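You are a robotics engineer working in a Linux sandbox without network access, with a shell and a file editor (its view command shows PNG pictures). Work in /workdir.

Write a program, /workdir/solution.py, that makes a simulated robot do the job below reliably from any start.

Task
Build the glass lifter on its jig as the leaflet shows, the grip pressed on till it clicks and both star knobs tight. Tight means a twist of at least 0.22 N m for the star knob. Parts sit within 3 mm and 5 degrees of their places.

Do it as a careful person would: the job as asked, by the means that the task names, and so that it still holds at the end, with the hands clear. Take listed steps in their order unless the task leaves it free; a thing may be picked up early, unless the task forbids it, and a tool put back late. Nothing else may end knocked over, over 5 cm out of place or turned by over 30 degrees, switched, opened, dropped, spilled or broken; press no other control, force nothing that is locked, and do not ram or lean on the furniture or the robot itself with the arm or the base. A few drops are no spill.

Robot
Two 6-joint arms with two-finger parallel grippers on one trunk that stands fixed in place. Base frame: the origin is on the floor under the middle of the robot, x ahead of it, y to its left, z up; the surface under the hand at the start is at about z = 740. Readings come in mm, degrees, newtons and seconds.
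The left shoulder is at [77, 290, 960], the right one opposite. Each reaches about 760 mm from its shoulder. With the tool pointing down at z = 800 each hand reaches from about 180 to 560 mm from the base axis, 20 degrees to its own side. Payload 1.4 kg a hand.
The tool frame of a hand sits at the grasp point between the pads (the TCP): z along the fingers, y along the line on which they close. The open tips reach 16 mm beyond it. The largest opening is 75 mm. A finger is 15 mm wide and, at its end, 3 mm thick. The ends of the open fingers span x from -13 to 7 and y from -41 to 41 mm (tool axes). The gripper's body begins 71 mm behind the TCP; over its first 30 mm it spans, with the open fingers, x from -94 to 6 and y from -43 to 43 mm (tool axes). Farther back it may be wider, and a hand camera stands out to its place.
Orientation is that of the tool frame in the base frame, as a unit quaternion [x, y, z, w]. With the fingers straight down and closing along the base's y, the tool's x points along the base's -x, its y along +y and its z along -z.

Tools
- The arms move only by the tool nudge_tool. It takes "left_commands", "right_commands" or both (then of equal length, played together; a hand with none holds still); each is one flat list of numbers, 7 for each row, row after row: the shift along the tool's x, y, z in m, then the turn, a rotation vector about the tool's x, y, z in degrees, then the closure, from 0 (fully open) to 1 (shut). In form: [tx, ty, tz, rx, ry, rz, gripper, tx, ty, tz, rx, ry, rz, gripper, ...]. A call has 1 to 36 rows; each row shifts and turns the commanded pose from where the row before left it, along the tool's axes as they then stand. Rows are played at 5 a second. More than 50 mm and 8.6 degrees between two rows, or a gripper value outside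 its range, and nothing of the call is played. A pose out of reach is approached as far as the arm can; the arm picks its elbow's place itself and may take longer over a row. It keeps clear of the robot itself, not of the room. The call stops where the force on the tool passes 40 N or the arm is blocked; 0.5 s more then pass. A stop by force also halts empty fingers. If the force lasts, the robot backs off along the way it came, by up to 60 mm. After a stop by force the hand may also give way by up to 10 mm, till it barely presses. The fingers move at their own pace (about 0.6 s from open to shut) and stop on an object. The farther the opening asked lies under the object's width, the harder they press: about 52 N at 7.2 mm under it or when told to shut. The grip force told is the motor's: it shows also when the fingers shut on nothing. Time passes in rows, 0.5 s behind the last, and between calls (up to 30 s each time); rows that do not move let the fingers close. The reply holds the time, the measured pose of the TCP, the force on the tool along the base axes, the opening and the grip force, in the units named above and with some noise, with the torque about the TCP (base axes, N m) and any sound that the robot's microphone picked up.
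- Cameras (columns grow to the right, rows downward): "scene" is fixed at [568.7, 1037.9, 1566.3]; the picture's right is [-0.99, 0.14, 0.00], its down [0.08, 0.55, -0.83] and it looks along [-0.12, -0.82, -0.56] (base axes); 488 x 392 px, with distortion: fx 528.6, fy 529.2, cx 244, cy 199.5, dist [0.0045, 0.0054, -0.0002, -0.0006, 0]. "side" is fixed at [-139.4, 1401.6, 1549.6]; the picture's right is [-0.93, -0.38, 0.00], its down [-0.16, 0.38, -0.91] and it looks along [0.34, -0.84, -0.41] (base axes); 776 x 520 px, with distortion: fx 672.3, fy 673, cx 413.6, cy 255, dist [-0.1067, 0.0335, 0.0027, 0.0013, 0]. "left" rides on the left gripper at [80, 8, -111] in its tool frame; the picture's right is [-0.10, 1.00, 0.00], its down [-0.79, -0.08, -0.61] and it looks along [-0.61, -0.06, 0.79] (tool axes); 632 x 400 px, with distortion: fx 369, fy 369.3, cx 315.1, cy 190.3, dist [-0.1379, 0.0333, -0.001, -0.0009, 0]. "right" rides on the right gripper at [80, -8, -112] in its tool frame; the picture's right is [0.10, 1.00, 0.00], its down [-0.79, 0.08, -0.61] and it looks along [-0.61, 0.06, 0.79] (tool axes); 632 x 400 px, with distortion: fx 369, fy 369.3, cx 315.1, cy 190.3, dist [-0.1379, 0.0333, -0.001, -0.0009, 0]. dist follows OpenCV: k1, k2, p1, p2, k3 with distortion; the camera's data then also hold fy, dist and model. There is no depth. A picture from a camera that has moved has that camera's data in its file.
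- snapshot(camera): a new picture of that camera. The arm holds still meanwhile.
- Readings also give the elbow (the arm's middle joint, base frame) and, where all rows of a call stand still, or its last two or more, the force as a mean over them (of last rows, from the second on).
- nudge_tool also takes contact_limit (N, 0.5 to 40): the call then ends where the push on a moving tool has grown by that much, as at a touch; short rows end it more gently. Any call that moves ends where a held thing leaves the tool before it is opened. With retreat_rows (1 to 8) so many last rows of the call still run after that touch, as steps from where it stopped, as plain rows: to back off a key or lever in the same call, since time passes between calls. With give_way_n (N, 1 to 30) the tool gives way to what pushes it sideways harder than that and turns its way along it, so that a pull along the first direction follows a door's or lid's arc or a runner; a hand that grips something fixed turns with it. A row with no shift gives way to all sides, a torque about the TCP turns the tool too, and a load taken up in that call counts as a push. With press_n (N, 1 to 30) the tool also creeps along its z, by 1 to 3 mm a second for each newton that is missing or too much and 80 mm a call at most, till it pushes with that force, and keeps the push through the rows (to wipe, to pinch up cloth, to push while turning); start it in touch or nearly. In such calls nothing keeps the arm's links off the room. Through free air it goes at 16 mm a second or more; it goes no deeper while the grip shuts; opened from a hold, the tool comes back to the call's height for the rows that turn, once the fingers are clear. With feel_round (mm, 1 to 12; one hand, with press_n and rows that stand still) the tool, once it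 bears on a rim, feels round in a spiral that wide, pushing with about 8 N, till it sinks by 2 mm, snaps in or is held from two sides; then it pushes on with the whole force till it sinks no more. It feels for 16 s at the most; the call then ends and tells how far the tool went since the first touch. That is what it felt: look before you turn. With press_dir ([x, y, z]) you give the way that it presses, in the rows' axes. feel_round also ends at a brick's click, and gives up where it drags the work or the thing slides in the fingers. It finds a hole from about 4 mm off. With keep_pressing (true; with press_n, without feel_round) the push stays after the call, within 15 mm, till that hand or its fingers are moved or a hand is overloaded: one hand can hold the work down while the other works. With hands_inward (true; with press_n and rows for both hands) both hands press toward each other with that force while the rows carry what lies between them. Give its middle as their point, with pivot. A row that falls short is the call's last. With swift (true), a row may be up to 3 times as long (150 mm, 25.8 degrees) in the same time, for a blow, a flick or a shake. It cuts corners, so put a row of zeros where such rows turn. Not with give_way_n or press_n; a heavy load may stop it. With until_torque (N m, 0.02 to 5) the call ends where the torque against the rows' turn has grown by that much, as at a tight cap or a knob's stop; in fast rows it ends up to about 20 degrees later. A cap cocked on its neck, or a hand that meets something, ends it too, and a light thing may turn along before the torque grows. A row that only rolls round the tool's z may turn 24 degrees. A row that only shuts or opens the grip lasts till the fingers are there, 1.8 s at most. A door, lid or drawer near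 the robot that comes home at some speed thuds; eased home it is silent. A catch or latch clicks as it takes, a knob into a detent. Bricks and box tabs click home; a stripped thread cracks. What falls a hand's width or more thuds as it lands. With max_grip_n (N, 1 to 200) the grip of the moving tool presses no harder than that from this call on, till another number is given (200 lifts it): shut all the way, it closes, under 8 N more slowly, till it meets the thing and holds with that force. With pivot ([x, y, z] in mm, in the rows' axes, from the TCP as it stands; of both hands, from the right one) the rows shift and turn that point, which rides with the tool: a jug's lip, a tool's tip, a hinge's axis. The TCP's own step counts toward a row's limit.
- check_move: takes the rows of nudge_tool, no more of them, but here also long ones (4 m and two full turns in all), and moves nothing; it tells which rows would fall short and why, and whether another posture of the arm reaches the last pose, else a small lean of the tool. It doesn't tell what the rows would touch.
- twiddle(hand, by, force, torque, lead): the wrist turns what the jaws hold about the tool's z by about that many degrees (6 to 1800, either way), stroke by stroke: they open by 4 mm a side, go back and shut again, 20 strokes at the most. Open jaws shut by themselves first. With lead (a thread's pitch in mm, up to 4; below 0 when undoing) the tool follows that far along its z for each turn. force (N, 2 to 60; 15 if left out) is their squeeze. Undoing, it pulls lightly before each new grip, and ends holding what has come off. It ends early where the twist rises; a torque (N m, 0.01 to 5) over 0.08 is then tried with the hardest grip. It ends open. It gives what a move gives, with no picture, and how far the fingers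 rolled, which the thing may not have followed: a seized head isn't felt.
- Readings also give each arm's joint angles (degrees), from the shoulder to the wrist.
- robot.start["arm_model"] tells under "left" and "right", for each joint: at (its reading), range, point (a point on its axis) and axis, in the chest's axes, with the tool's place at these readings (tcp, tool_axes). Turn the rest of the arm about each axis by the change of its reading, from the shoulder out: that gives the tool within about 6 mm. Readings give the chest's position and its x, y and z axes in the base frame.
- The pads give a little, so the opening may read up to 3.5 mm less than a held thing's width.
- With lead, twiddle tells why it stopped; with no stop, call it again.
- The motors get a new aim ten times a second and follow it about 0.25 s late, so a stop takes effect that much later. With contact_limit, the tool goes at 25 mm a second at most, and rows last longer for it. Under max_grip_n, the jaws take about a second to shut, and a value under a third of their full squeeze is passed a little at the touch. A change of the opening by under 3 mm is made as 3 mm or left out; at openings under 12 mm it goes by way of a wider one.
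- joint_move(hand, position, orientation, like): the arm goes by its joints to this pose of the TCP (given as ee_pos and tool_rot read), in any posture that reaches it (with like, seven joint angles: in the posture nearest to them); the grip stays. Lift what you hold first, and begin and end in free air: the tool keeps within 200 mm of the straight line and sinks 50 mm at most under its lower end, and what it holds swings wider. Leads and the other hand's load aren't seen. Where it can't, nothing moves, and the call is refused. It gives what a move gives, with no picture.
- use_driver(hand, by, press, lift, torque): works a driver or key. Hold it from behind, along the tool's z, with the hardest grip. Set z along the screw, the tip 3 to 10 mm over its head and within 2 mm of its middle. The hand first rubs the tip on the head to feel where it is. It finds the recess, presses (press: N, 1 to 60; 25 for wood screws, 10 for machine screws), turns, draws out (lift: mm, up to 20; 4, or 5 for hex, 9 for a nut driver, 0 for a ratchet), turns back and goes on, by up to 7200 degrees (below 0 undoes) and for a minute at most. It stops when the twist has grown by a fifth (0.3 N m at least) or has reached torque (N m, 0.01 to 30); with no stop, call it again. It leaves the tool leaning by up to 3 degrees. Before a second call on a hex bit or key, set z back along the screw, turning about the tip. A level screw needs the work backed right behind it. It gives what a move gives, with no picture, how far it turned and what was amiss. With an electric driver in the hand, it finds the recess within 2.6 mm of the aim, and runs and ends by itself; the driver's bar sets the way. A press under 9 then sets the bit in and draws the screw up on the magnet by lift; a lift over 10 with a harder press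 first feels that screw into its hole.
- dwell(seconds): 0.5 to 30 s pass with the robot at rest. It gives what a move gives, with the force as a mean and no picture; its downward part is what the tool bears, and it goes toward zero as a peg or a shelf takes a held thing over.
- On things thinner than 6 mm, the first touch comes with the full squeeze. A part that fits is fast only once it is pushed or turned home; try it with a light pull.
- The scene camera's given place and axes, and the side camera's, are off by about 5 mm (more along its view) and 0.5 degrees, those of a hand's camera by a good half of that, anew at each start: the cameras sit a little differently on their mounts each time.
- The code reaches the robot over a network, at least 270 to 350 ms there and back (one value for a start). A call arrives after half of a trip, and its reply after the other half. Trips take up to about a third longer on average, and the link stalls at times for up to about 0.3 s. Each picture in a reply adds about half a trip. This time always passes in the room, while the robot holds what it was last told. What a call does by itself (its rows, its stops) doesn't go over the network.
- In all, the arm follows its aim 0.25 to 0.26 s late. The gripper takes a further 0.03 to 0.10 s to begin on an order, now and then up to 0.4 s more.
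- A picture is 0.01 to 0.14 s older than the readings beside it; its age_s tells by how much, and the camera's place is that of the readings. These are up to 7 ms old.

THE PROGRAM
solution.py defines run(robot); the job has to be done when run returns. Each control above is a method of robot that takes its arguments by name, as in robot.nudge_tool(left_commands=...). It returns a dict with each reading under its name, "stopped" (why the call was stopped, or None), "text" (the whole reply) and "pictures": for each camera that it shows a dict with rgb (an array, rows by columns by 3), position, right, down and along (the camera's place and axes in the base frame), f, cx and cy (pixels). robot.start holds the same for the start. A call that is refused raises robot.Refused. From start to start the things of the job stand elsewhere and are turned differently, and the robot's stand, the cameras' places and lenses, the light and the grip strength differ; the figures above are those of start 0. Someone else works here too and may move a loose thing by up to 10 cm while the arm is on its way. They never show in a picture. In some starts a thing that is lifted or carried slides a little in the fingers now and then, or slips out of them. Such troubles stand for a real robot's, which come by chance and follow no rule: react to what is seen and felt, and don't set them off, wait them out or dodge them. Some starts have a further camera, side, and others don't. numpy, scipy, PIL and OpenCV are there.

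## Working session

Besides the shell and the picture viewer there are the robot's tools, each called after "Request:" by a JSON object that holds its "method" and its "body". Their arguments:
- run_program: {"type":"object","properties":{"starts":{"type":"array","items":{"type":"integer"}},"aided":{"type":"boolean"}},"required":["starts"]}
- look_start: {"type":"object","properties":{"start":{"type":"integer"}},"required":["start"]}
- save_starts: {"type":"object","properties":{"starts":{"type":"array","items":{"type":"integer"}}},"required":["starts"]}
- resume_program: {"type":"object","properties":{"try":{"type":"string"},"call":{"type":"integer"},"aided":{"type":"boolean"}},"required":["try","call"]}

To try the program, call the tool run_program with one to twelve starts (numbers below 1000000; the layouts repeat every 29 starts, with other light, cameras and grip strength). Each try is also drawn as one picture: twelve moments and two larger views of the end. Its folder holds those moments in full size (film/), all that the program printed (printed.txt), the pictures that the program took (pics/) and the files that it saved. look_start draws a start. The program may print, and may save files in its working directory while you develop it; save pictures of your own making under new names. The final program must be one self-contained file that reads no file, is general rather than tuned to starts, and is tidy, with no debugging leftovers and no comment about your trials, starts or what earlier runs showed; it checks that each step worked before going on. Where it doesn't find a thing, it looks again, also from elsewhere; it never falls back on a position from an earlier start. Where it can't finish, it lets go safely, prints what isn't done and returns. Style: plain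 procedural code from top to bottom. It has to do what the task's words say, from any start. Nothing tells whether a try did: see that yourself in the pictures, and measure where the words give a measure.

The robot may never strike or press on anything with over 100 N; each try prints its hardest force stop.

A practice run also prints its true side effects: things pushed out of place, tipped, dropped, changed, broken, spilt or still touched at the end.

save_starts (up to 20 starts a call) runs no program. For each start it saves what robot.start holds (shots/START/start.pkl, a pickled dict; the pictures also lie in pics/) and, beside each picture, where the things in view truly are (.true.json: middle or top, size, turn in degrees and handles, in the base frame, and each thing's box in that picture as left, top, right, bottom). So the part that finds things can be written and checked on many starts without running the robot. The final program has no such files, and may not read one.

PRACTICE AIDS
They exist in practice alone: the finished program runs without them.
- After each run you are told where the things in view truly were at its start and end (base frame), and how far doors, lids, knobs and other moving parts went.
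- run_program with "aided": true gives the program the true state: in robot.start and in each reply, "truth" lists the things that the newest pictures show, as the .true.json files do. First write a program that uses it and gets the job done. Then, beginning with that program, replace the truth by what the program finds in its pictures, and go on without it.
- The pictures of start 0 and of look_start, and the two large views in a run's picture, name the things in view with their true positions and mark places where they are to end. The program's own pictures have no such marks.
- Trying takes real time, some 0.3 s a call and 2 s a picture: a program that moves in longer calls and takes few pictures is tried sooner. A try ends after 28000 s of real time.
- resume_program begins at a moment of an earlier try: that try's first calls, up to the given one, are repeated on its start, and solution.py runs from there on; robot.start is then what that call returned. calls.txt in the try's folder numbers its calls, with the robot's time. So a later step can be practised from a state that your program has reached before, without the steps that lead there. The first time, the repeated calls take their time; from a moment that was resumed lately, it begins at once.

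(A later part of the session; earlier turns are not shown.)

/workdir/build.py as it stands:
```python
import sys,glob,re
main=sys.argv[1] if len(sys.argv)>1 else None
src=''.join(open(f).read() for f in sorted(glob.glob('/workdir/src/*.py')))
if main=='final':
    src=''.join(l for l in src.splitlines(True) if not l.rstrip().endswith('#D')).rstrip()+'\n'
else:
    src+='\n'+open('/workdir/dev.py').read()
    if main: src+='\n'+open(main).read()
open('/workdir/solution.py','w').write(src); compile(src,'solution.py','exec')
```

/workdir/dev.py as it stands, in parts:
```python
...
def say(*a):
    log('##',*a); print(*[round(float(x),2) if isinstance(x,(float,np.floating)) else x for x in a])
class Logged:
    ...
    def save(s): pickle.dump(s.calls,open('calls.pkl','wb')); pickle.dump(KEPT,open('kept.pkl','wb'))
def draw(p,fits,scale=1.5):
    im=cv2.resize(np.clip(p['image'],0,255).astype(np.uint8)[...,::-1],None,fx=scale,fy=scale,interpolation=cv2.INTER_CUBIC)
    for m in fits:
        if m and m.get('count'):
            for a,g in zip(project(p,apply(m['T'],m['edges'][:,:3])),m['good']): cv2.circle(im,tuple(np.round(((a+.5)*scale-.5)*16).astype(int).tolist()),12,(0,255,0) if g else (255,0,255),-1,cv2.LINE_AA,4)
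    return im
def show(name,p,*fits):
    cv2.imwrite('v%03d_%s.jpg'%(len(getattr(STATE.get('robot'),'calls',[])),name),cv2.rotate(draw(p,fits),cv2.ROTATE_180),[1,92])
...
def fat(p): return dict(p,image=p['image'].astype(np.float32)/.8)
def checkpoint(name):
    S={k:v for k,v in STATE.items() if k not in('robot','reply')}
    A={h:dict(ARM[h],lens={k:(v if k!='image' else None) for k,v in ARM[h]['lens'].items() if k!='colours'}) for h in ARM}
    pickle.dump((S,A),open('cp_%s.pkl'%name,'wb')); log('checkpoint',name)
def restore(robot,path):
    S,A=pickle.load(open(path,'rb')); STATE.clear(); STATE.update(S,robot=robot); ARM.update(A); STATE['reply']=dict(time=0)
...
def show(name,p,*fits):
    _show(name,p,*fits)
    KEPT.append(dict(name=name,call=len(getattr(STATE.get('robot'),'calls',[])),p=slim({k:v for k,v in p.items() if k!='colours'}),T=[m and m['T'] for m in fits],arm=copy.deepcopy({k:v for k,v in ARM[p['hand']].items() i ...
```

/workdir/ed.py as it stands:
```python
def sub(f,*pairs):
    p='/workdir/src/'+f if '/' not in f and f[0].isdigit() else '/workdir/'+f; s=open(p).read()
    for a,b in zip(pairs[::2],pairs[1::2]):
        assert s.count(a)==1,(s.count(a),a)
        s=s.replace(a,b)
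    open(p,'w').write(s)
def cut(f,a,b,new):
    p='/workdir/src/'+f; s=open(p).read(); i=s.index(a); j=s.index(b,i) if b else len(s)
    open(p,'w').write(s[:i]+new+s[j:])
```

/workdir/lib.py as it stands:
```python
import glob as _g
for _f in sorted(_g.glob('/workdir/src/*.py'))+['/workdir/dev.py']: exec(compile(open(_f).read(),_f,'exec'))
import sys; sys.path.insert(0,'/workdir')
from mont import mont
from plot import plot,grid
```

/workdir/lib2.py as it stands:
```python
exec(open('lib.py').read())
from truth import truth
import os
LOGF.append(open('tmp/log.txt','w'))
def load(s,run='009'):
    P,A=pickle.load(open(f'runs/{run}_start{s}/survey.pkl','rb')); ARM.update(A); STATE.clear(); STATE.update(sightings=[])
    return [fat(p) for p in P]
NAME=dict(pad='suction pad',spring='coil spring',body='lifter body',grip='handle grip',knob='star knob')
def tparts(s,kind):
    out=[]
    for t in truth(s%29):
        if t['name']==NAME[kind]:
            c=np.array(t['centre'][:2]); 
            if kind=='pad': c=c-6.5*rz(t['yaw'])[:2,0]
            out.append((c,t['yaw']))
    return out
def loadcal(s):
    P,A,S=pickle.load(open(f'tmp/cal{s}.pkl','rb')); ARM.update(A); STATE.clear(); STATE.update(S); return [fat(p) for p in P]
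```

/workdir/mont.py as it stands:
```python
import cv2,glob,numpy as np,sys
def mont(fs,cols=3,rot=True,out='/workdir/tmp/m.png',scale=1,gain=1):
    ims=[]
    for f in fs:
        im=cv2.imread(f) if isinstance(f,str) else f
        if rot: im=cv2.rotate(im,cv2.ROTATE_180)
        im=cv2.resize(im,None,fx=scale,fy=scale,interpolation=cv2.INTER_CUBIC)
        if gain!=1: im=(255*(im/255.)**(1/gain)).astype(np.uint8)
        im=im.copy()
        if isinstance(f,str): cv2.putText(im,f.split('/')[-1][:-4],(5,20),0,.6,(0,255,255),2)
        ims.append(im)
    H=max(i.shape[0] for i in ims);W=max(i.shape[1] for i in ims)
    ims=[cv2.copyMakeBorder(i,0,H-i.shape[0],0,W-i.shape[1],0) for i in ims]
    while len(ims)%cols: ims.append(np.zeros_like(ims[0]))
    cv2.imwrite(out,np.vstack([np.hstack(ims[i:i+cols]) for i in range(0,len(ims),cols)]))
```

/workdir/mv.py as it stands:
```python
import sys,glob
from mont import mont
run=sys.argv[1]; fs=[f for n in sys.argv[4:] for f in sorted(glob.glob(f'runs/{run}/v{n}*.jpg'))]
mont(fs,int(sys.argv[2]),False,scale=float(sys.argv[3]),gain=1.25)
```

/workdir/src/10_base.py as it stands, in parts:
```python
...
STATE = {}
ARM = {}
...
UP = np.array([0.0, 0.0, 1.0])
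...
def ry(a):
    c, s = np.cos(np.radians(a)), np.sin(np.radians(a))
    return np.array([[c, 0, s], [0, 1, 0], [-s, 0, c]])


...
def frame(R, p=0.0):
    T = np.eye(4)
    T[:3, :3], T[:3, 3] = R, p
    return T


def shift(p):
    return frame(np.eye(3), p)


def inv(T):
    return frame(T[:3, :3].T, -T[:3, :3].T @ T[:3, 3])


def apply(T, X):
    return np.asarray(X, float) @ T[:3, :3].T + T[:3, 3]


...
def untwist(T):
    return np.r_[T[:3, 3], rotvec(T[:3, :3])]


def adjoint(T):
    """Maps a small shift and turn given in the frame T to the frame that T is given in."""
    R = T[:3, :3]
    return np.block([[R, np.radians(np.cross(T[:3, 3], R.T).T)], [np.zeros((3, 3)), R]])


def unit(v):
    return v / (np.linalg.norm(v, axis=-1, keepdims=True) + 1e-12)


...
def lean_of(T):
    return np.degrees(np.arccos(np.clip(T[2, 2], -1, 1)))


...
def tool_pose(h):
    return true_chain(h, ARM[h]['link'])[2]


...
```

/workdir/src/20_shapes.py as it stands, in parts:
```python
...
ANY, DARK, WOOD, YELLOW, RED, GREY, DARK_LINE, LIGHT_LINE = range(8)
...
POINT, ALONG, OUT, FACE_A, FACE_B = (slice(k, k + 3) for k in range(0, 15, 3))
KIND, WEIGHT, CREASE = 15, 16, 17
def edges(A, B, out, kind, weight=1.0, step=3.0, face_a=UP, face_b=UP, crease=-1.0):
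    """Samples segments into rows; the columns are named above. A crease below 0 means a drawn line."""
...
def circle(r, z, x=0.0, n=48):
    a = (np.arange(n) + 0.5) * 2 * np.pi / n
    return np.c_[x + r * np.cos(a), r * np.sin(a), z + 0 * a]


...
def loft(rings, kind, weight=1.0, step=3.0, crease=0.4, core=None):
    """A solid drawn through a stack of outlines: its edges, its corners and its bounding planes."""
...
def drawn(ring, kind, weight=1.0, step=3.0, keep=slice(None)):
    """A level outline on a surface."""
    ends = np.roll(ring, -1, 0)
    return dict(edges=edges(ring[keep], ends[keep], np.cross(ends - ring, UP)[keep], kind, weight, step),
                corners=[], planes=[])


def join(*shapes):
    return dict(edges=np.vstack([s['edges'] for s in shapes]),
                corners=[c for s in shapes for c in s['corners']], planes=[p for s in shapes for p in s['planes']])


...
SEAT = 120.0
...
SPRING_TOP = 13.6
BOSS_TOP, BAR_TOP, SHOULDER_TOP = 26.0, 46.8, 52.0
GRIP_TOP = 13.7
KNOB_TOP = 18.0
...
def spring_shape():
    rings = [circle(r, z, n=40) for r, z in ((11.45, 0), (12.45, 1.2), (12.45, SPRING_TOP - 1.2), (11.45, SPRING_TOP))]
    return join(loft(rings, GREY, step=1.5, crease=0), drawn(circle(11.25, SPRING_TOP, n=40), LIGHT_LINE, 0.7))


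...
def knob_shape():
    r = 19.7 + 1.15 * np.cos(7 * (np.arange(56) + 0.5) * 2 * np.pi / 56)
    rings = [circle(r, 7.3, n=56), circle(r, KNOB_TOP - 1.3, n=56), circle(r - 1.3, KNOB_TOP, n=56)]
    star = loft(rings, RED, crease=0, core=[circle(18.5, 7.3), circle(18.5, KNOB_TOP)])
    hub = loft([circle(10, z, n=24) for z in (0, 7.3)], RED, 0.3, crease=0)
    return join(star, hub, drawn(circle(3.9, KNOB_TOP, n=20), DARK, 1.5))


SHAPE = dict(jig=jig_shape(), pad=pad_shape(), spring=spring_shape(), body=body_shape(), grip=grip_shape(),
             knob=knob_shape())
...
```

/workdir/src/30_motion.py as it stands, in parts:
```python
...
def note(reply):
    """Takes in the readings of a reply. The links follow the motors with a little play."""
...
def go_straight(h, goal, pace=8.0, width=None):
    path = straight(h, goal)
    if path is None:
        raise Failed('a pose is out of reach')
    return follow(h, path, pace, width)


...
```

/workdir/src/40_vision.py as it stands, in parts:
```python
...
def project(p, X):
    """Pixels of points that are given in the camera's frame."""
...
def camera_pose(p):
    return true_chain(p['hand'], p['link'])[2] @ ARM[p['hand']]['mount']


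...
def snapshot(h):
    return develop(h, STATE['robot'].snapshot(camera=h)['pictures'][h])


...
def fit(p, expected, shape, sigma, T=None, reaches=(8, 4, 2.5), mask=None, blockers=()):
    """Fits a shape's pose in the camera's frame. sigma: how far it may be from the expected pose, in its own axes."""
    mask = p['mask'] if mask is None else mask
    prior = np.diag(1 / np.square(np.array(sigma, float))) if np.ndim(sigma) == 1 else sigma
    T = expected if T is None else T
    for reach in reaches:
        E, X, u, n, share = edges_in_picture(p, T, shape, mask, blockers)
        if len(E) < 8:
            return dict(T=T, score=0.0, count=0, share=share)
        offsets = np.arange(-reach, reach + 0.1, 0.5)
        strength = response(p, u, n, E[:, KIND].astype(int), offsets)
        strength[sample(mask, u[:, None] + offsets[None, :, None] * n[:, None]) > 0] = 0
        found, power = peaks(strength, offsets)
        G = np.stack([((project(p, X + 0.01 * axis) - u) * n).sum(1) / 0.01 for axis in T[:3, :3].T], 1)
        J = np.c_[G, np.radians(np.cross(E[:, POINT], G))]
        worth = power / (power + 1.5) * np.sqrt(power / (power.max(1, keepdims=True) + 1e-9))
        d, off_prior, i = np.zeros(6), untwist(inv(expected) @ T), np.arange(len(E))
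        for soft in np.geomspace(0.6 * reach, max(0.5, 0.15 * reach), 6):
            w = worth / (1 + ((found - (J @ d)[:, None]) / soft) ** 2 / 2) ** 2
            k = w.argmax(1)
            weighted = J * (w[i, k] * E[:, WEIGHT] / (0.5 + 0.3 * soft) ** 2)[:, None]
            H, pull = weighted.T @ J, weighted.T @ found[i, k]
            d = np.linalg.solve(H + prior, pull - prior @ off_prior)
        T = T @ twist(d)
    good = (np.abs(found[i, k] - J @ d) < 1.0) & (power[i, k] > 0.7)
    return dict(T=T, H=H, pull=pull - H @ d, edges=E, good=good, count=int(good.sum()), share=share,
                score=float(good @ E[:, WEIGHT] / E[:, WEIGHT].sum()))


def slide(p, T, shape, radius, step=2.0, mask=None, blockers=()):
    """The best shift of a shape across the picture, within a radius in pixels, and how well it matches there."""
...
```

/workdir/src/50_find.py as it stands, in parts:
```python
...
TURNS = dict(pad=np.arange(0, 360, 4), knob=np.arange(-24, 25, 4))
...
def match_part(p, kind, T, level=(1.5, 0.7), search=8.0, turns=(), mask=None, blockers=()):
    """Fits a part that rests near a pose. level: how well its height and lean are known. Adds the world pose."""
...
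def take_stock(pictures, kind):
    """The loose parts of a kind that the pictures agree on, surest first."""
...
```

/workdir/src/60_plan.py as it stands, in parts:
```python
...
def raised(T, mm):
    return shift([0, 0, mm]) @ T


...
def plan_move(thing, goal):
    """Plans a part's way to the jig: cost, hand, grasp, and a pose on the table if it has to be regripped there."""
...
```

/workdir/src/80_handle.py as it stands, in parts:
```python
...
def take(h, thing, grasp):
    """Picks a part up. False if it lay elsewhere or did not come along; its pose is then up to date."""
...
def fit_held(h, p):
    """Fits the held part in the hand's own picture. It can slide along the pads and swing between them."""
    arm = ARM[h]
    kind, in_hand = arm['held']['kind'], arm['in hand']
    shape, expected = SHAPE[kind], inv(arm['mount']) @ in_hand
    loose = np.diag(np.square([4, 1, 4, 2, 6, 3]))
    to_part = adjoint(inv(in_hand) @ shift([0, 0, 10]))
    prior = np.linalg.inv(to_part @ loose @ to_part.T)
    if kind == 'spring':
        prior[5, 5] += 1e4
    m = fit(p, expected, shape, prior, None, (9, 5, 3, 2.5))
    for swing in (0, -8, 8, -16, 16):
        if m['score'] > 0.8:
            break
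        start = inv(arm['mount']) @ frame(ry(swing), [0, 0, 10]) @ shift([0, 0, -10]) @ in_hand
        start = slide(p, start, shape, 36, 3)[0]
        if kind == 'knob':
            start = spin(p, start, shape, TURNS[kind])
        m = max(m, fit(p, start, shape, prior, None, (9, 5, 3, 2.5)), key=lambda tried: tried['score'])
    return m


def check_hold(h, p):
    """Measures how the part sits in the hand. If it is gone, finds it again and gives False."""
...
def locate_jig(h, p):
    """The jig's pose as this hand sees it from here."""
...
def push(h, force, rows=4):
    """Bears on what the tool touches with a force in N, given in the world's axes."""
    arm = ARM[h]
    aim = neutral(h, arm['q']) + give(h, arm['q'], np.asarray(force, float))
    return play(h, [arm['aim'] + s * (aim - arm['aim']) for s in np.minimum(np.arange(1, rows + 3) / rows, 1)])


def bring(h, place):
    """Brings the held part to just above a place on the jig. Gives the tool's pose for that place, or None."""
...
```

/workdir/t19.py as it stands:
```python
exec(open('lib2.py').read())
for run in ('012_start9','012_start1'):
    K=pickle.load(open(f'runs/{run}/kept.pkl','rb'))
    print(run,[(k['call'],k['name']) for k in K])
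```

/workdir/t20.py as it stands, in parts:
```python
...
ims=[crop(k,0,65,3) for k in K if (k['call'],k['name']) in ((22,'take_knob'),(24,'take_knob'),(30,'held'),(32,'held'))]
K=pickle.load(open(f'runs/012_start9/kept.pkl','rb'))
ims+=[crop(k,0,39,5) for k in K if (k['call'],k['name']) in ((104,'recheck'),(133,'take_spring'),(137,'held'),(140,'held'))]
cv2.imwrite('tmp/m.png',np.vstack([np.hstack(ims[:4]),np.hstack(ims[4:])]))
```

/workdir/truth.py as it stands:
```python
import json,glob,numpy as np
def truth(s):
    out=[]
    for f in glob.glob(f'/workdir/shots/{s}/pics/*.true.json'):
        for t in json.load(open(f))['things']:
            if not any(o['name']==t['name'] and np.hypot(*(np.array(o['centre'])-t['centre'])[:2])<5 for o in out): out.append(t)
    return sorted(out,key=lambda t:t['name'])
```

View /workdir/tmp/m.png

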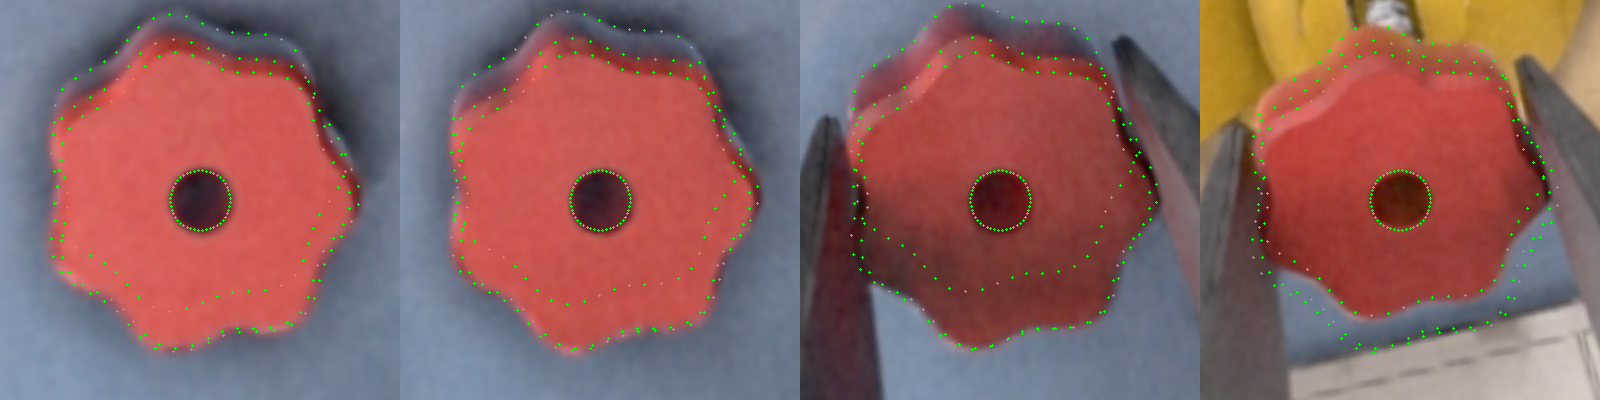

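```bash
cd /workdir && cat > /tmp/e.py <<'E'
import sys; sys.path.insert(0,'/workdir')
from ed import *
sub('20_shapes.py',"""    star = loft(rings, RED, crease=0, core=[circle(18.5, 7.3), circle(18.5, KNOB_TOP)])
    hub = loft([circle(10, z, n=24) for z in (0, 7.3)], RED, 0.3, crease=0)
    return join(star, hub, drawn(circle(3.9, KNOB_TOP, n=20), DARK, 1.5))""",
"""    star = loft(rings, RED, crease=0.6, core=[circle(18.5, 7.3), circle(18.5, KNOB_TOP)])
    E = star['edges']
    E[E[:, 2] < 8, KIND:CREASE] = ANY, 0.5
    star['edges'] = E[np.abs(E[:, ALONG][:, 2]) < 0.1]
    hub = loft([circle(10, z, n=24) for z in (0, 7.3)], ANY, 0.3, crease=0)
    return join(star, hub, drawn(circle(4.0, KNOB_TOP, n=20), DARK, 1.0))""",
"""    return join(loft(rings, GREY, step=1.5, crease=0), drawn(circle(11.25, SPRING_TOP, n=40), LIGHT_LINE, 0.7))""",
"""    return join(loft(rings, GREY, step=1.5, crease=0), drawn(circle(11.25, SPRING_TOP, n=40), LIGHT_LINE, 0.7))""",
"BOSS_TOP, BAR_TOP, SHOULDER_TOP = 26.0, 46.8, 52.0","BOSS_TOP, BAR_TOP, SHOULDER_TOP = 26.0, 46.8, 52.0")
E
python /tmp/e.py; cat > t21.py <<'E'
exec(open('lib2.py').read())
K=pickle.load(open(f'runs/016_start9/kept.pkl','rb')); ims=[]
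first=[k for k in K if k['name']=='held'][0]; h='right'
for k in K:
    if k['name']=='take_knob':
        p=fat(k['p']); ARM[h]=k['arm']; m=fit(p,k['T'][0],SHAPE['knob'],[5,5,5,5,5,9],None,(5,3,2.5)); print(untwist(inv(k['T'][0])@m['T']),m['score'],m['count'],(camera_pose(p)@m['T'])[2,3],lean_of(camera_pose(p)@m['T']))
    if k['name']=='held':
        p=fat(k['p']); arm=k['arm']; in_hand=first['arm']['in hand']; shape=SHAPE['knob']
        loose=np.diag(np.square([4,1,4,2,8,5])); to_part=adjoint(inv(in_hand)@shift([0,0,10])); prior=np.linalg.inv(to_part@loose@to_part.T)
        print(k['call']); ms=[]
        for swing in range(-24,25,8):
            start=inv(arm['mount'])@frame(ry(swing),[0,0,10])@shift([0,0,-10])@in_hand
            start,q=slide(p,start,shape,24,2)
            m=fit(p,inv(arm['mount'])@in_hand,shape,prior,start,(7,4,3,2.5)); ms.append(m)
            print('  ',swing,round(q,2),untwist(shift([0,0,-10])@arm['mount']@m['T']@inv(in_hand)@shift([0,0,10])),round(m['score'],2),m['count'])
        m=max(ms,key=lambda m:m['score']); im=draw(p,[m],3); x,y=(project(p,apply(m['T'],[0,0,12]))*3).round().astype(int)
        ims.append(cv2.rotate(im[y-200:y+200,x-200:x+200],cv2.ROTATE_180))
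cv2.imwrite('tmp/m.png',np.vstack([np.hstack(ims[:3]),np.hstack(ims[3:])]))
E
python t21.py
```

```text
[ 0.08 -0.71  1.32 -0.28 -0.26  0.79] 0.9222118088097474 133 742.158882805014 0.5940238792438548
[-0.01 -0.82  1.16 -1.13  0.06  0.12] 0.8610567514677104 117 742.1299888613077 0.857292856775187
30
   -24 0.32 [ 2.43 -0.28 -2.89 -0.24 -7.22  0.38] 0.57 64
   -16 0.36 [ 2.52 -0.3  -3.01 -0.21 -7.11  0.38] 0.57 64
   -8 0.39 [-2.59  0.16  1.57  0.24 -0.34 -0.4 ] 0.88 93
   0 0.45 [-2.59  0.17  1.56  0.23 -0.34 -0.42] 0.88 93
   8 0.37 [-2.59  0.16  1.57  0.25 -0.34 -0.37] 0.88 93
   16 0.28 [-2.65  0.18  1.65  0.23 -0.39 -0.48] 0.88 94
   24 0.24 [-2.89  0.02  4.67  1.09 11.52 -0.52] 0.44 48
32
   -24 0.32 [  3.74  -0.31  -3.76   0.31 -11.4   -0.19] 0.46 54
   -16 0.36 [ 2.78 -0.26 -3.2   0.2  -6.73 -0.5 ] 0.48 56
   -8 0.39 [-2.22  0.17  1.18  0.35  0.21 -0.16] 0.84 86
   0 0.44 [-2.21  0.16  1.15  0.33  0.23 -0.18] 0.84 86
   8 0.39 [-2.23  0.17  1.18  0.35  0.22 -0.17] 0.84 86
   16 0.29 [-2.18  0.15  1.12  0.35  0.26 -0.2 ] 0.85 87
   24 0.25 [-1.31  0.26  3.26 -0.03 14.48 -0.65] 0.42 43
35
   -24 0.27 [  2.16  -0.11  -1.89  -0.08 -14.03  -0.78] 0.53 63
   -16 0.31 [  1.63   0.    -1.24  -0.03 -14.85  -1.  ] 0.5 60
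   -8 0.33 [-0.19  0.14 -0.34  0.68 -3.69 -0.27] 0.59 68
   0 0.38 [-2.77  0.19  1.86  0.16 -0.19 -0.75] 0.83 89
   8 0.34 [-2.78  0.19  1.88  0.18 -0.22 -0.75] 0.84 90
   16 0.27 [-2.77  0.19  1.86  0.17 -0.2  -0.76] 0.84 90
   24 0.23 [-0.71  0.16  2.72  0.67 15.74 -0.5 ] 0.42 42
46
   -24 0.29 [ -3.9    0.04  -3.49  -0.05 -26.73   0.18] 0.48 49
   -16 0.29 [ 2.27  0.21 -2.45  1.34 -7.92  1.32] 0.48 58
   -8 0.31 [-0.06  0.15 -0.49  0.84 -3.24  0.05] 0.53 58
   0 0.37 [-2.36  0.16  1.42  0.13  0.25 -0.74] 0.8 83
   8 0.34 [-2.38  0.17  1.45  0.09  0.24 -0.71] 0.8 83
   16 0.27 [-2.53  0.13  1.63  0.22  0.09 -0.71] 0.79 82
   24 0.23 [-1.18  0.21  3.04  0.06 14.56 -1.24] 0.43 44
50
   -24 0.32 [  4.25  -0.47  -4.5   -0.16 -11.74  -0.48] 0.51 57
   -16 0.35 [ 1.47 -0.19 -1.6  -0.29 -9.65 -0.26] 0.54 63
   -8 0.37 [-2.43  0.1   1.44  0.21 -1.04 -0.62] 0.84 90
   0 0.41 [-2.49  0.11  1.52  0.24 -1.1  -0.55] 0.84 90
   8 0.34 [-2.49  0.11  1.52  0.23 -1.1  -0.56] 0.84 90
   16 0.26 [-2.54  0.11  1.59  0.27 -1.14 -0.52] 0.84 90
   24 0.23 [-6.44  0.19  0.73  0.15 19.56 -1.74] 0.35 36
52
   -24 0.33 [  4.05  -0.42  -4.15   0.06 -12.1   -0.83] 0.49 55
   -16 0.35 [ 1.6  -0.17 -1.72  0.36 -9.73 -0.41] 0.51 61
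   -8 0.38 [-2.36  0.1   1.35  0.31 -0.94 -0.66] 0.87 93
   0 0.41 [-2.37  0.1   1.35  0.29 -0.95 -0.67] 0.86 92
   8 0.35 [-2.37  0.1   1.35  0.29 -0.94 -0.66] 0.85 91
   16 0.25 [-2.37  0.1   1.36  0.31 -0.95 -0.67] 0.86 92
   24 0.23 [-4.73  0.1  -1.71  0.39 21.26 -1.19] 0.3 29
```

View /workdir/tmp/m.png

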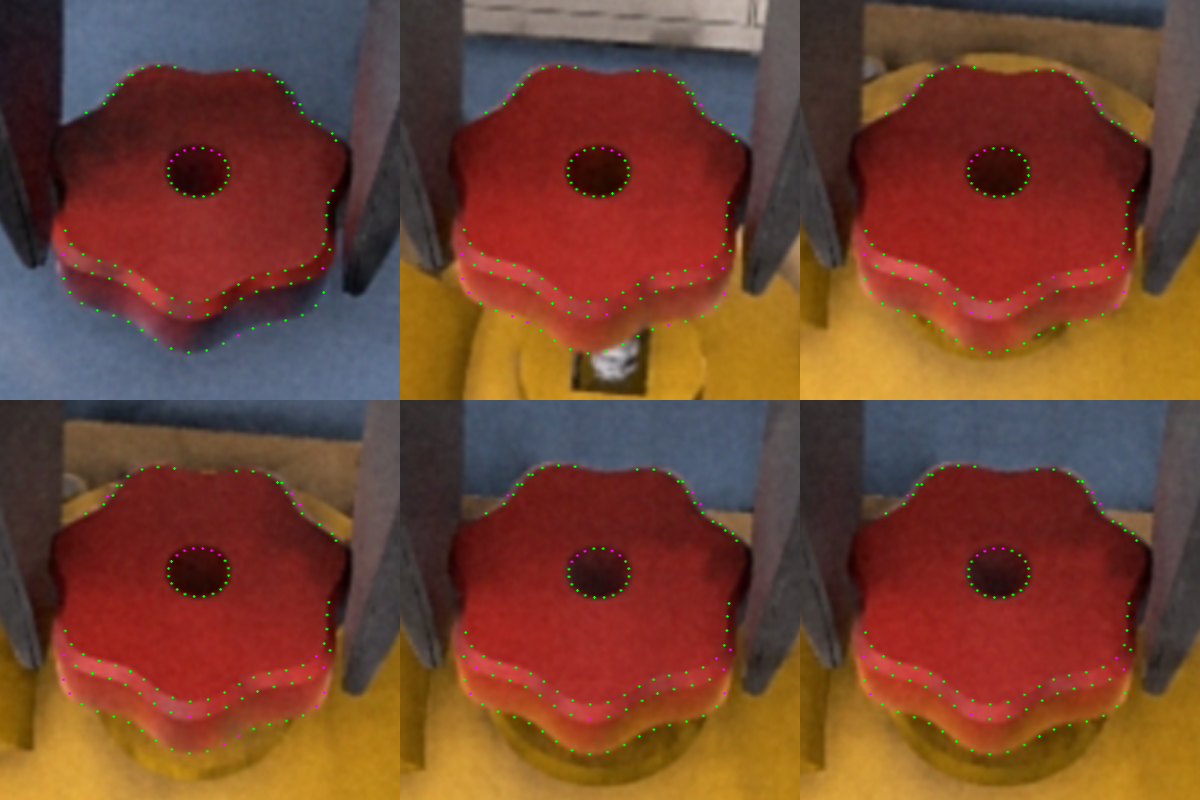

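```bash
cd /workdir && cat > /tmp/e.py <<'E'
import sys; sys.path.insert(0,'/workdir')
from ed import *
sub('40_vision.py',"(np.abs(found[i, k] - J @ d) < 1.0)","(np.abs(found[i, k] - J @ d) < np.maximum(1.0, 0.5 * p['f'] / X[:, 2]))")
E
python /tmp/e.py; cat > t22.py <<'E'
exec(open('lib2.py').read())
def variant(v):
    rings=[circle(r,z,n=40) for r,z in ((11.45,0),(12.45,1.2),(12.45,SPRING_TOP-1.2),(11.45,SPRING_TOP))]
    base=loft(rings,GREY,step=1.5,crease=0)
    if v==0: return SHAPE['spring']
    def rim(r,z,up):
        ring=circle(r,z,n=40); ends=np.roll(ring,-1,0); inward=-unit((ring+ends)*[1,1,0])
        return dict(edges=edges(ring,ends,inward+up*UP,GREY if v in(1,3) else ANY,1.0,1.5,up*UP,inward+0.3*up*UP,0),corners=[],planes=[])
    S=join(base,rim(10.3,SPRING_TOP-.4,1),rim(10.3,.4,-1)) if v>2 else join(base,rim(10.6,SPRING_TOP-.2,1))
    if v>2: S['planes']=[]
    return S
ims=[]
for v in range(5):
  shape=variant(v); out=[]
  for run in('012_start9','012_start1'):
    K=pickle.load(open(f'runs/{run}/kept.pkl','rb')); first=None
    for k in K:
        h=k['p']['hand']; ARM[h]=arm=k['arm']; p=fat(k['p'])
        if k['name']=='take_spring' and k['T'][0] is not None and k['call'] in(102,131,133,97,99) or k['name']=='recheck' and k['call']==104:
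            m=fit(p,k['T'][0],shape,[5,5,5,.5,.5,.01],None,(5,3,2.5)); out.append('t%.1f/%.2f'%((camera_pose(p)@m['T'])[2,3]-740,m['score']))
        elif k['name']=='held' and arm['held']['kind']=='spring':
            first=first if first is not None else arm['in hand']
            m=fit(p,inv(arm['mount'])@first,shape,[4,4,4,2,2,.01],None,(9,5,3,2.5)); d=untwist(shift([0,0,-10])@arm['mount']@m['T']@inv(first)@shift([0,0,10])); out.append('h%.1f,%.1f,%.0f/%.2f'%(d[0],d[2],d[4],m['score']))
        else: continue
        if v==3:
            im=draw(p,[m],3); x,y=(project(p,apply(m['T'],[0,0,7]))*3).round().astype(int); ims.append(cv2.rotate(im[y-130:y+130,x-130:x+130],cv2.ROTATE_180))
  print(v,' '.join(out))
cv2.imwrite('tmp/m.png',np.vstack([np.hstack(ims[:6]),np.hstack(ims[6:12])]))
E
python t22.py
```

```text
0 t-1.4/0.70 t-0.2/0.64 t-1.1/0.84 t-0.7/0.73 h-2.0,3.3,-2/0.56 h-0.7,1.6,-2/0.75 h-1.1,2.2,-2/0.75 h-1.6,3.0,-2/0.81 t-1.1/0.76 t1.2/0.70 h-0.3,2.2,-2/0.89 h-0.0,1.9,-2/0.79
1 t-1.7/0.94 t0.0/0.97 t-1.2/0.95 t-0.2/0.85 h0.8,-2.0,-1/0.97 h-1.8,2.4,-1/0.92 h-2.0,2.8,-1/0.90 h-1.2,2.0,0/0.85 t-4.7/0.65 t-1.4/0.79 h-0.2,1.7,-1/0.90 h0.2,1.2,-1/0.87
2 t-1.7/0.94 t0.0/0.97 t-1.2/0.95 t-0.2/0.85 h0.8,-2.0,-1/0.97 h-1.8,2.4,-1/0.92 h-2.0,2.8,-1/0.90 h-1.2,2.0,0/0.85 t-4.7/0.65 t-1.4/0.79 h-0.2,1.7,-1/0.90 h0.2,1.2,-1/0.87
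3 t-1.7/0.97 t0.0/0.91 t-1.0/0.92 t-0.1/0.85 h0.5,-1.4,-1/0.91 h-1.4,2.1,-1/0.92 h-1.7,2.7,-1/0.83 h-1.3,2.3,-0/0.76 t-4.7/0.65 t-1.5/0.67 h-0.4,1.9,-2/0.79 h0.4,1.0,-2/0.86
4 t-1.4/0.95 t0.7/0.87 t-1.0/0.93 t-0.3/0.89 h0.7,-1.7,-2/0.92 h-1.4,2.1,-1/0.92 h-1.6,2.5,-1/0.81 h-1.6,2.5,-1/0.85 t-4.7/0.65 t-0.8/0.74 h0.1,1.3,-2/0.86 h0.4,1.0,-2/0.86
```

View /workdir/tmp/m.png

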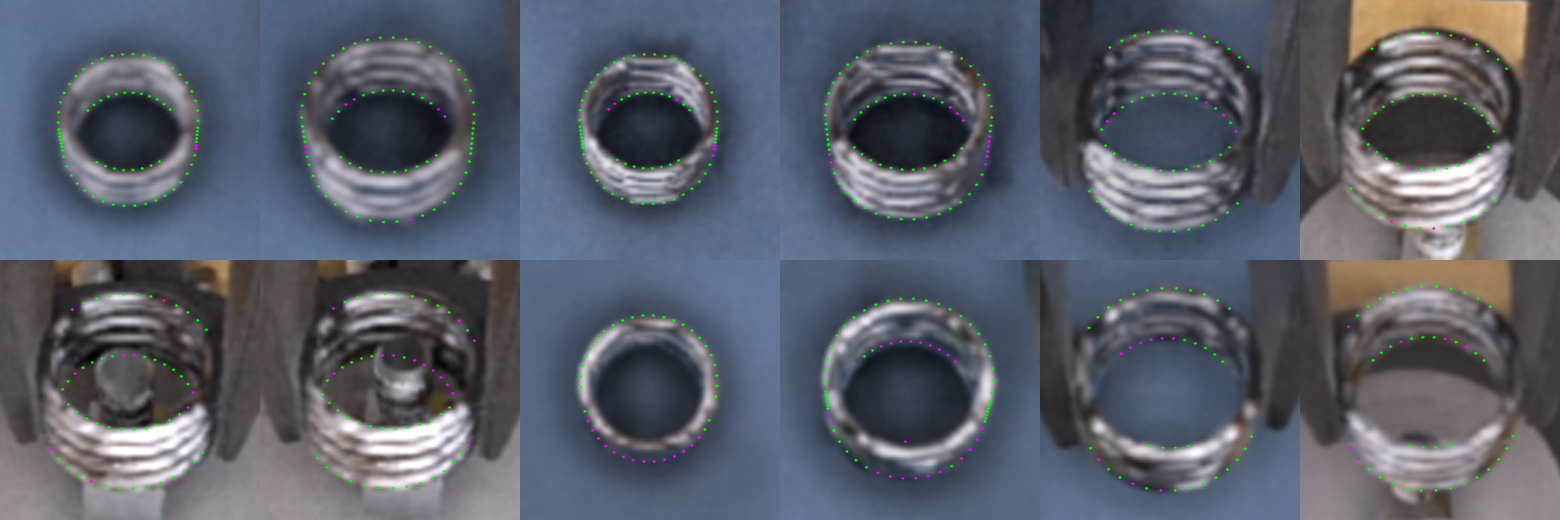

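```bash
cd /workdir && cat t14.py t12.py; ls tmp/*.pkl; cat > /tmp/e.py <<'E'
import sys; sys.path.insert(0,'/workdir')
from ed import *
sub('20_shapes.py',"drawn(circle(11.25, SPRING_TOP, n=40), LIGHT_LINE, 0.7))","drawn(circle(10.4, SPRING_TOP - 0.3, n=40), ANY, 0.8))")
E
python /tmp/e.py; sed -i 's/for v in range(5)/for v in (0,)/; s/if v==3/if v==0/' t22.py; python t22.py
```

```text
exec(open('lib2.py').read())
ims=[]
for s in (0,1,2,3,6,7,9,12,14,16,17,18):
    P=loadcal(s); STATE['things']=[]; o=[]
    for kind in COUNT:
        F=take_stock(P,kind); STATE['things']+=F[:COUNT[kind]]; o.append(kind[:2]+' '+' '.join('%.1f'%f['sure'] for f in F))
    print(s,*o,sep=' | ')
    map_room(P)
    im=np.dstack([STATE['bare']*120,STATE['bare']*60,(STATE['room']-740)*.9]).astype(np.uint8)
    for t in STATE['things']: im[footprint(t['kind'],t['pose'],im.shape[:2],CORNER)>0]=(0,255,255)
    ims.append(im.copy())
    pickle.dump(([slim({k:v for k,v in p.items() if k!='colours'}) for p in P],ARM,STATE),open(f'tmp/cal{s}.pkl','wb'))
mont(ims,3,scale=.6)
exec(open('lib2.py').read())
NAME=dict(pad='suction pad',spring='coil spring',body='lifter body',grip='handle grip',knob='star knob')
def tparts(s,kind):
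    out=[]
    for t in truth(s%29):
        if t['name']==NAME[kind]:
            c=np.array(t['centre'][:2]); 
            if kind=='pad': c=c-6.5*rz(t['yaw'])[:2,0]
            out.append((c,t['yaw']))
    return out
def loadcal(s):
    P,A,S=pickle.load(open(f'tmp/cal{s}.pkl','rb')); ARM.update(A); STATE.clear(); STATE.update(S); return [fat(p) for p in P]
if __name__=='__main__':
  rec=[]
  for s in map(int,sys.argv[1:]):
    P=loadcal(s); t0=time.time()
    for kind in COUNT:
        tp=tparts(s,kind)
        for i,p in enumerate(P):
            for m in find(p,kind):
                d=[np.linalg.norm(m['pose'][:2,3]-c) for c,y in tp]; k=int(np.argmin(d))
                rec.append(dict(s=s,kind=kind,i=i,k=k,d=d[k],yaw=wrap(yaw_of(m['pose'])-tp[k][1],SYMMETRY[kind] or 1),score=m['score'],count=m['count'],share=m['share'],colour=m['colour'],pose=m['pose'],dist=np.linalg.norm(m['T'][:3,3])))
    print(s,round(time.time()-t0,1),end='; ')
  pickle.dump(rec,open('tmp/rec.pkl','wb'))
  ims=[]
  for kind in COUNT:
    r=[x for x in rec if x['kind']==kind]
    ims.append(plot([([x['colour'] for x in r if f(x)]+[.4],[x['score'] for x in r if f(x)]+[0]) for f in (lambda x:x['d']>25,lambda x:x['d']<=25)],kind,420,300))
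  grid(ims,3)
tmp/cal0.pkl
tmp/cal1.pkl
tmp/cal12.pkl
tmp/cal14.pkl
tmp/cal16.pkl
tmp/cal17.pkl
tmp/cal18.pkl
tmp/cal2.pkl
tmp/cal3.pkl
tmp/cal6.pkl
tmp/cal7.pkl
tmp/cal9.pkl
tmp/jigobs.pkl
tmp/mounts.pkl
tmp/mounts2.pkl
tmp/rec.pkl
tmp/views.pkl
0 t-1.2/0.82 t0.2/0.81 t-0.8/0.89 t-1.0/0.84 h1.0,-2.3,-2/0.94 h-1.3,1.7,-2/0.84 h-1.8,2.5,-2/0.78 h-1.5,2.5,-0/0.83 t-1.0/0.72 t0.2/0.76 h-0.1,1.8,-2/0.93 h0.3,1.3,-2/0.89
```

```bash
cd /workdir && cat > t23.py <<'E'
exec(open('lib2.py').read())
_log=log
def log(*a):
    if a[0]=='stock': OUT_.append(a[1][:2]+' '+' '.join('%.1f%s'%(e,'' if min(np.linalg.norm(c-x) for x,y in tparts(s,a[1]))<35 else '!') for c,e in a[2]))
for s in (0,1,2,3,6,7,9,12,14,16,17,18):
    P=loadcal(s); OUT_=[]
    for kind in sys.argv[1:]: take_stock(P,kind)
    print(s,*OUT_,sep=' | ')
E
time python t23.py spring knob
```

```text
0 | sp 6.5 5.2 | kn 4.2 3.2
1 | sp 1.5 1.2 | kn 7.1 1.3
2 | sp 12.7 3.0 | kn 5.6 4.3
3 | sp 4.4 2.3 | kn 5.8 4.3
6 | sp 6.0 2.7 | kn 3.1 3.0
7 | sp 8.9 5.4 | kn 4.1 0.8
9 | sp 4.8 2.7 | kn 4.6 1.1
12 | sp 2.9 1.7 | kn 5.3 4.3
14 | sp 7.0 3.7 | kn 5.0 4.6
16 | sp 6.0 2.2 | kn 3.8 3.0
17 | sp 6.0 5.2 | kn 4.6 4.5
18 | sp 8.5 6.4 | kn 4.4 3.3
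real	0m47.853s
user	0m47.497s
sys	0m1.283s
```

```bash
cd /workdir && cat > /tmp/e.py <<'E'
import sys; sys.path.insert(0,'/workdir')
from ed import *
sub('80_handle.py',"""        prior[5, 5] += 1e4
""","""        ray = np.r_[unit(inv(expected)[:3, 3]), 0, 0, 0]
        prior += 30 * np.outer(ray, ray) + np.diag([0, 0, 0, 1, 1, 1e4])
""","if m['score'] > 0.8:\n            break","if m['score'] > 0.75:\n            break")
E
python /tmp/e.py; cat > m_b.py <<'E'
def run(robot):
    robot=Logged(robot); restore(robot,'/workdir/runs/016_start9/cp_clicked.pkl')
    try:
        t=min([t for t in STATE['things'] if t['kind']=='knob'],key=lambda t:t['pose'][1,3]); place=shift([-SEAT,0,44])
        for attempt in range(4):
            c,h,g,stop=plan_move(t,STATE['jig']@place); say('plan',c,h,stop is not None)
            if take(h,t,g): break
        arm=ARM[h]; goal=bring(h,place); pt=arm['in hand'][:3,3]; say(arm['q'],arm['width'])
        checkpoint('knobready')
        def look(s):
            p=snapshot(h); check_hold(h,p); J=locate_jig(h,p); say(s,untwist(inv(J)@tool_pose(h)@arm['in hand']),r[h+'_force'],r[h+'_ft_torque'])
        r=STATE['reply']; look('ready')
        r=go_straight(h,raised(goal,-2),1.5); look('down')
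        for f in (3,6):
            r=push(h,[0,0,-f]); look(f)
        checkpoint('knobon')
        r=note(robot.twiddle(hand=h,by=360,force=20,torque=0.3,lead=1.25)); say(r['text'].split('\n')[0],[k for k in r if not k.startswith(('left','right','chest'))],arm['q'],arm['width'])
        arm['held']=None; p=snapshot(h); J=locate_jig(h,p); m=match_part(p,'knob',J@place,(5,4),5,TURNS['knob']); show('placed',p,m); say(untwist(inv(J)@m['pose']),m['score'],apply(inv(J)@tool_pose(h),[0,0,16]))
        checkpoint('twiddled')
    except Exception: say(traceback.format_exc()[-700:])
    robot.save()
E
python build.py m_b.py && echo built
```

```text
built
```

Request:
{"method": "resume_program", "body": {"try": "016_start9", "call": 263}}

```text
start 9: the program ran to its end; ended at 688 s after 36 calls; force stops 0; side effects: none; picture: runs/017_start9/film.png
truly, at the start (base frame, mm): suction pad middle [558.0, 256.0, 763.0], turned -26.0 degrees; coil spring middle [389.0, 149.0, 747.0], turned 81.0 degrees; suction pad middle [264.0, -448.0, 763.0], turned -58.0 degrees; coil spring middle [413.0, -381.0, 747.0], turned -139.0 degrees; lifter body middle [270.0, -148.0, 766.0], turned -91.0 degrees; handle grip middle [473.0, -312.0, 747.0], turned -100.0 degrees; star knob middle [338.0, 235.0, 749.0], turned -109.0 degrees; star knob middle [506.0, -439.0, 749.0], turned -92.0 degrees; leaflet middle [611.0, -128.0, 873.0], turned -91.0 degrees
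truly, at the end (base frame, mm): suction pad middle [406.0, 47.0, 775.0], turned 90.0 degrees; coil spring middle [389.0, 149.0, 747.0], turned 81.0 degrees; suction pad middle [406.0, -206.0, 775.0], turned -93.0 degrees; lifter body middle [406.0, -80.0, 785.0], turned -90.0 degrees; handle grip middle [406.0, -80.0, 805.0], turned -90.0 degrees; star knob middle [338.0, 235.0, 749.0], turned -109.0 degrees; star knob middle [407.0, -200.0, 800.0], turned -116.0 degrees; leaflet middle [611.0, -128.0, 873.0], turned -91.0 degrees
plan 0.21 right False
[ 13.8   35.45   4.41 -39.3    1.81 -15.81] 40.5
ready [-120.03    0.35   50.72   -0.22   -1.03 -165.13] [0.9, 0.3, -0.1] [-0.03, 0.0, -0.03]
down [-121.05    0.35   42.31    0.14    0.97 -165.32] [-0.2, 0.5, 0.1] [0.0, 0.02, 0.01]
3 [-121.05    0.49   42.41    0.17    1.12 -165.28] [-0.4, 0.0, 0.7] [-0.02, 0.01, 0.0]
6 [-120.79   -0.2    42.11    0.31    0.84 -165.39] [-0.7, -0.2, 0.1] [-0.01, 0.05, 0.02]
time: 687.3 ['stopped', 'text', 'time', 'fingers rolled', 'strokes', 'pictures'] [ 14.33  39.64   0.81 -39.21   2.09  -8.62] 62.1
[-120.61    0.89   38.97   -0.08   -0.17   12.45] 0.89 [-117.06   -4.84   42.75]
```

```bash
cd /workdir; ls runs/017_start9 | grep jpg | tr '\n' ' '; grep -v "follow miss\|pulse" runs/017_start9/log.txt | cut -c1-200 | tail -28; python mv.py 017_start9 3 0.55 02\*_j 03\*_j 036_p
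```

```text
v002_take_knob.jpg v004_take_knob.jpg v011_held.jpg v013_held.jpg v013_jig.jpg v016_held.jpg v016_jig.jpg v027_held.jpg v027_jig.jpg v028_held.jpg v028_jig.jpg v030_held.jpg v030_jig.jpg v032_held.jpg v032_jig.jpg v034_held.jpg v034_jig.jpg v036_jig.jpg v036_placed.jpg  13  624.2 right bring 8 goal moved [ 0.98  0.29  0.43  0.22 -1.12  0.14]
 16  630.3 right held knob 40.5 [-0.17  0.02  0.29 -0.1  -0.59  0.1 ] 0.92 99
 16  630.3 right jig [ 1.46  0.31  0.47 -0.32  0.2   0.04] 0.88 315
 16  630.3 right bring 5 goal moved [-0.22  1.32 -1.59 -0.12  0.65 -0.22]
 27  645.7 right held knob 40.5 [-0.09  0.03  0.15  0.07 -0.16  0.03] 0.9 97
 27  645.7 right jig [ 1.28  0.02  0.55 -0.27  0.13 -0.03] 0.87 325
 27  645.7 right bring None goal moved [-0.11 -0.3  -0.09 -0.14  0.21  0.04]
 27  645.7 right ready [ 0.03 -0.07 -1.34  0.02  1.11  0.17]
 27  645.7 ## [ 13.8   35.45   4.41 -39.3    1.81 -15.81] 40.5
 27  645.7 checkpoint knobready
 28  645.7 right held knob 40.5 [ 0.23 -0.08 -0.39  0.01  0.36 -0.04] 0.9 95
 28  645.7 right jig [ 1.27  0.    0.54 -0.3   0.13 -0.03] 0.87 325
 28  645.7 ## ready [-120.03    0.35   50.72   -0.22   -1.03 -165.13] [0.9, 0.3, -0.1] [-0.03, 0.0, -0.03]
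 30  650.2 right held knob 40.5 [-0.08  0.02  0.13  0.08 -0.14  0.11] 0.91 97
 30  650.2 right jig [ 2.13  0.55 -0.08 -0.47  0.31  0.22] 0.9 306
 30  650.2 ## down [-121.05    0.35   42.31    0.14    0.97 -165.32] [-0.2, 0.5, 0.1] [0.0, 0.02, 0.01]
 32  653.0 right held knob 40.5 [ 0.08 -0.03 -0.13  0.01  0.11 -0.04] 0.93 99
 32  653.0 right jig [ 2.07  0.61 -0.16 -0.46  0.33  0.25] 0.89 304
 32  653.0 ## 3 [-121.05    0.49   42.41    0.17    1.12 -165.28] [-0.4, 0.0, 0.7] [-0.02, 0.01, 0.0]
 34  655.8 right held knob 40.5 [ 0.01  0.01 -0.01 -0.09  0.01  0.05] 0.93 98
 34  655.8 right jig [ 2.08  0.55 -0.25 -0.45  0.32  0.3 ] 0.86 299
 34  655.8 ## 6 [-120.79   -0.2    42.11    0.31    0.84 -165.39] [-0.7, -0.2, 0.1] [-0.01, 0.05, 0.02]
 34  655.8 checkpoint knobon
 35  655.8    reply twiddle ['fingers rolled: 360.0', 'strokes: 3']
 35  687.3 ## time: 687.3 ['stopped', 'text', 'time', 'fingers rolled', 'strokes', 'pictures'] [ 14.33  39.64   0.81 -39.21   2.09  -8.62] 62.1
 36  687.3 right jig [-1.16 -0.09  0.22  0.88  0.32  0.14] 0.63 278
 36  687.3 ## [-120.61    0.89   38.97   -0.08   -0.17   12.45] 0.89 [-117.06   -4.84   42.75]
 36  687.3 checkpoint twiddled
```

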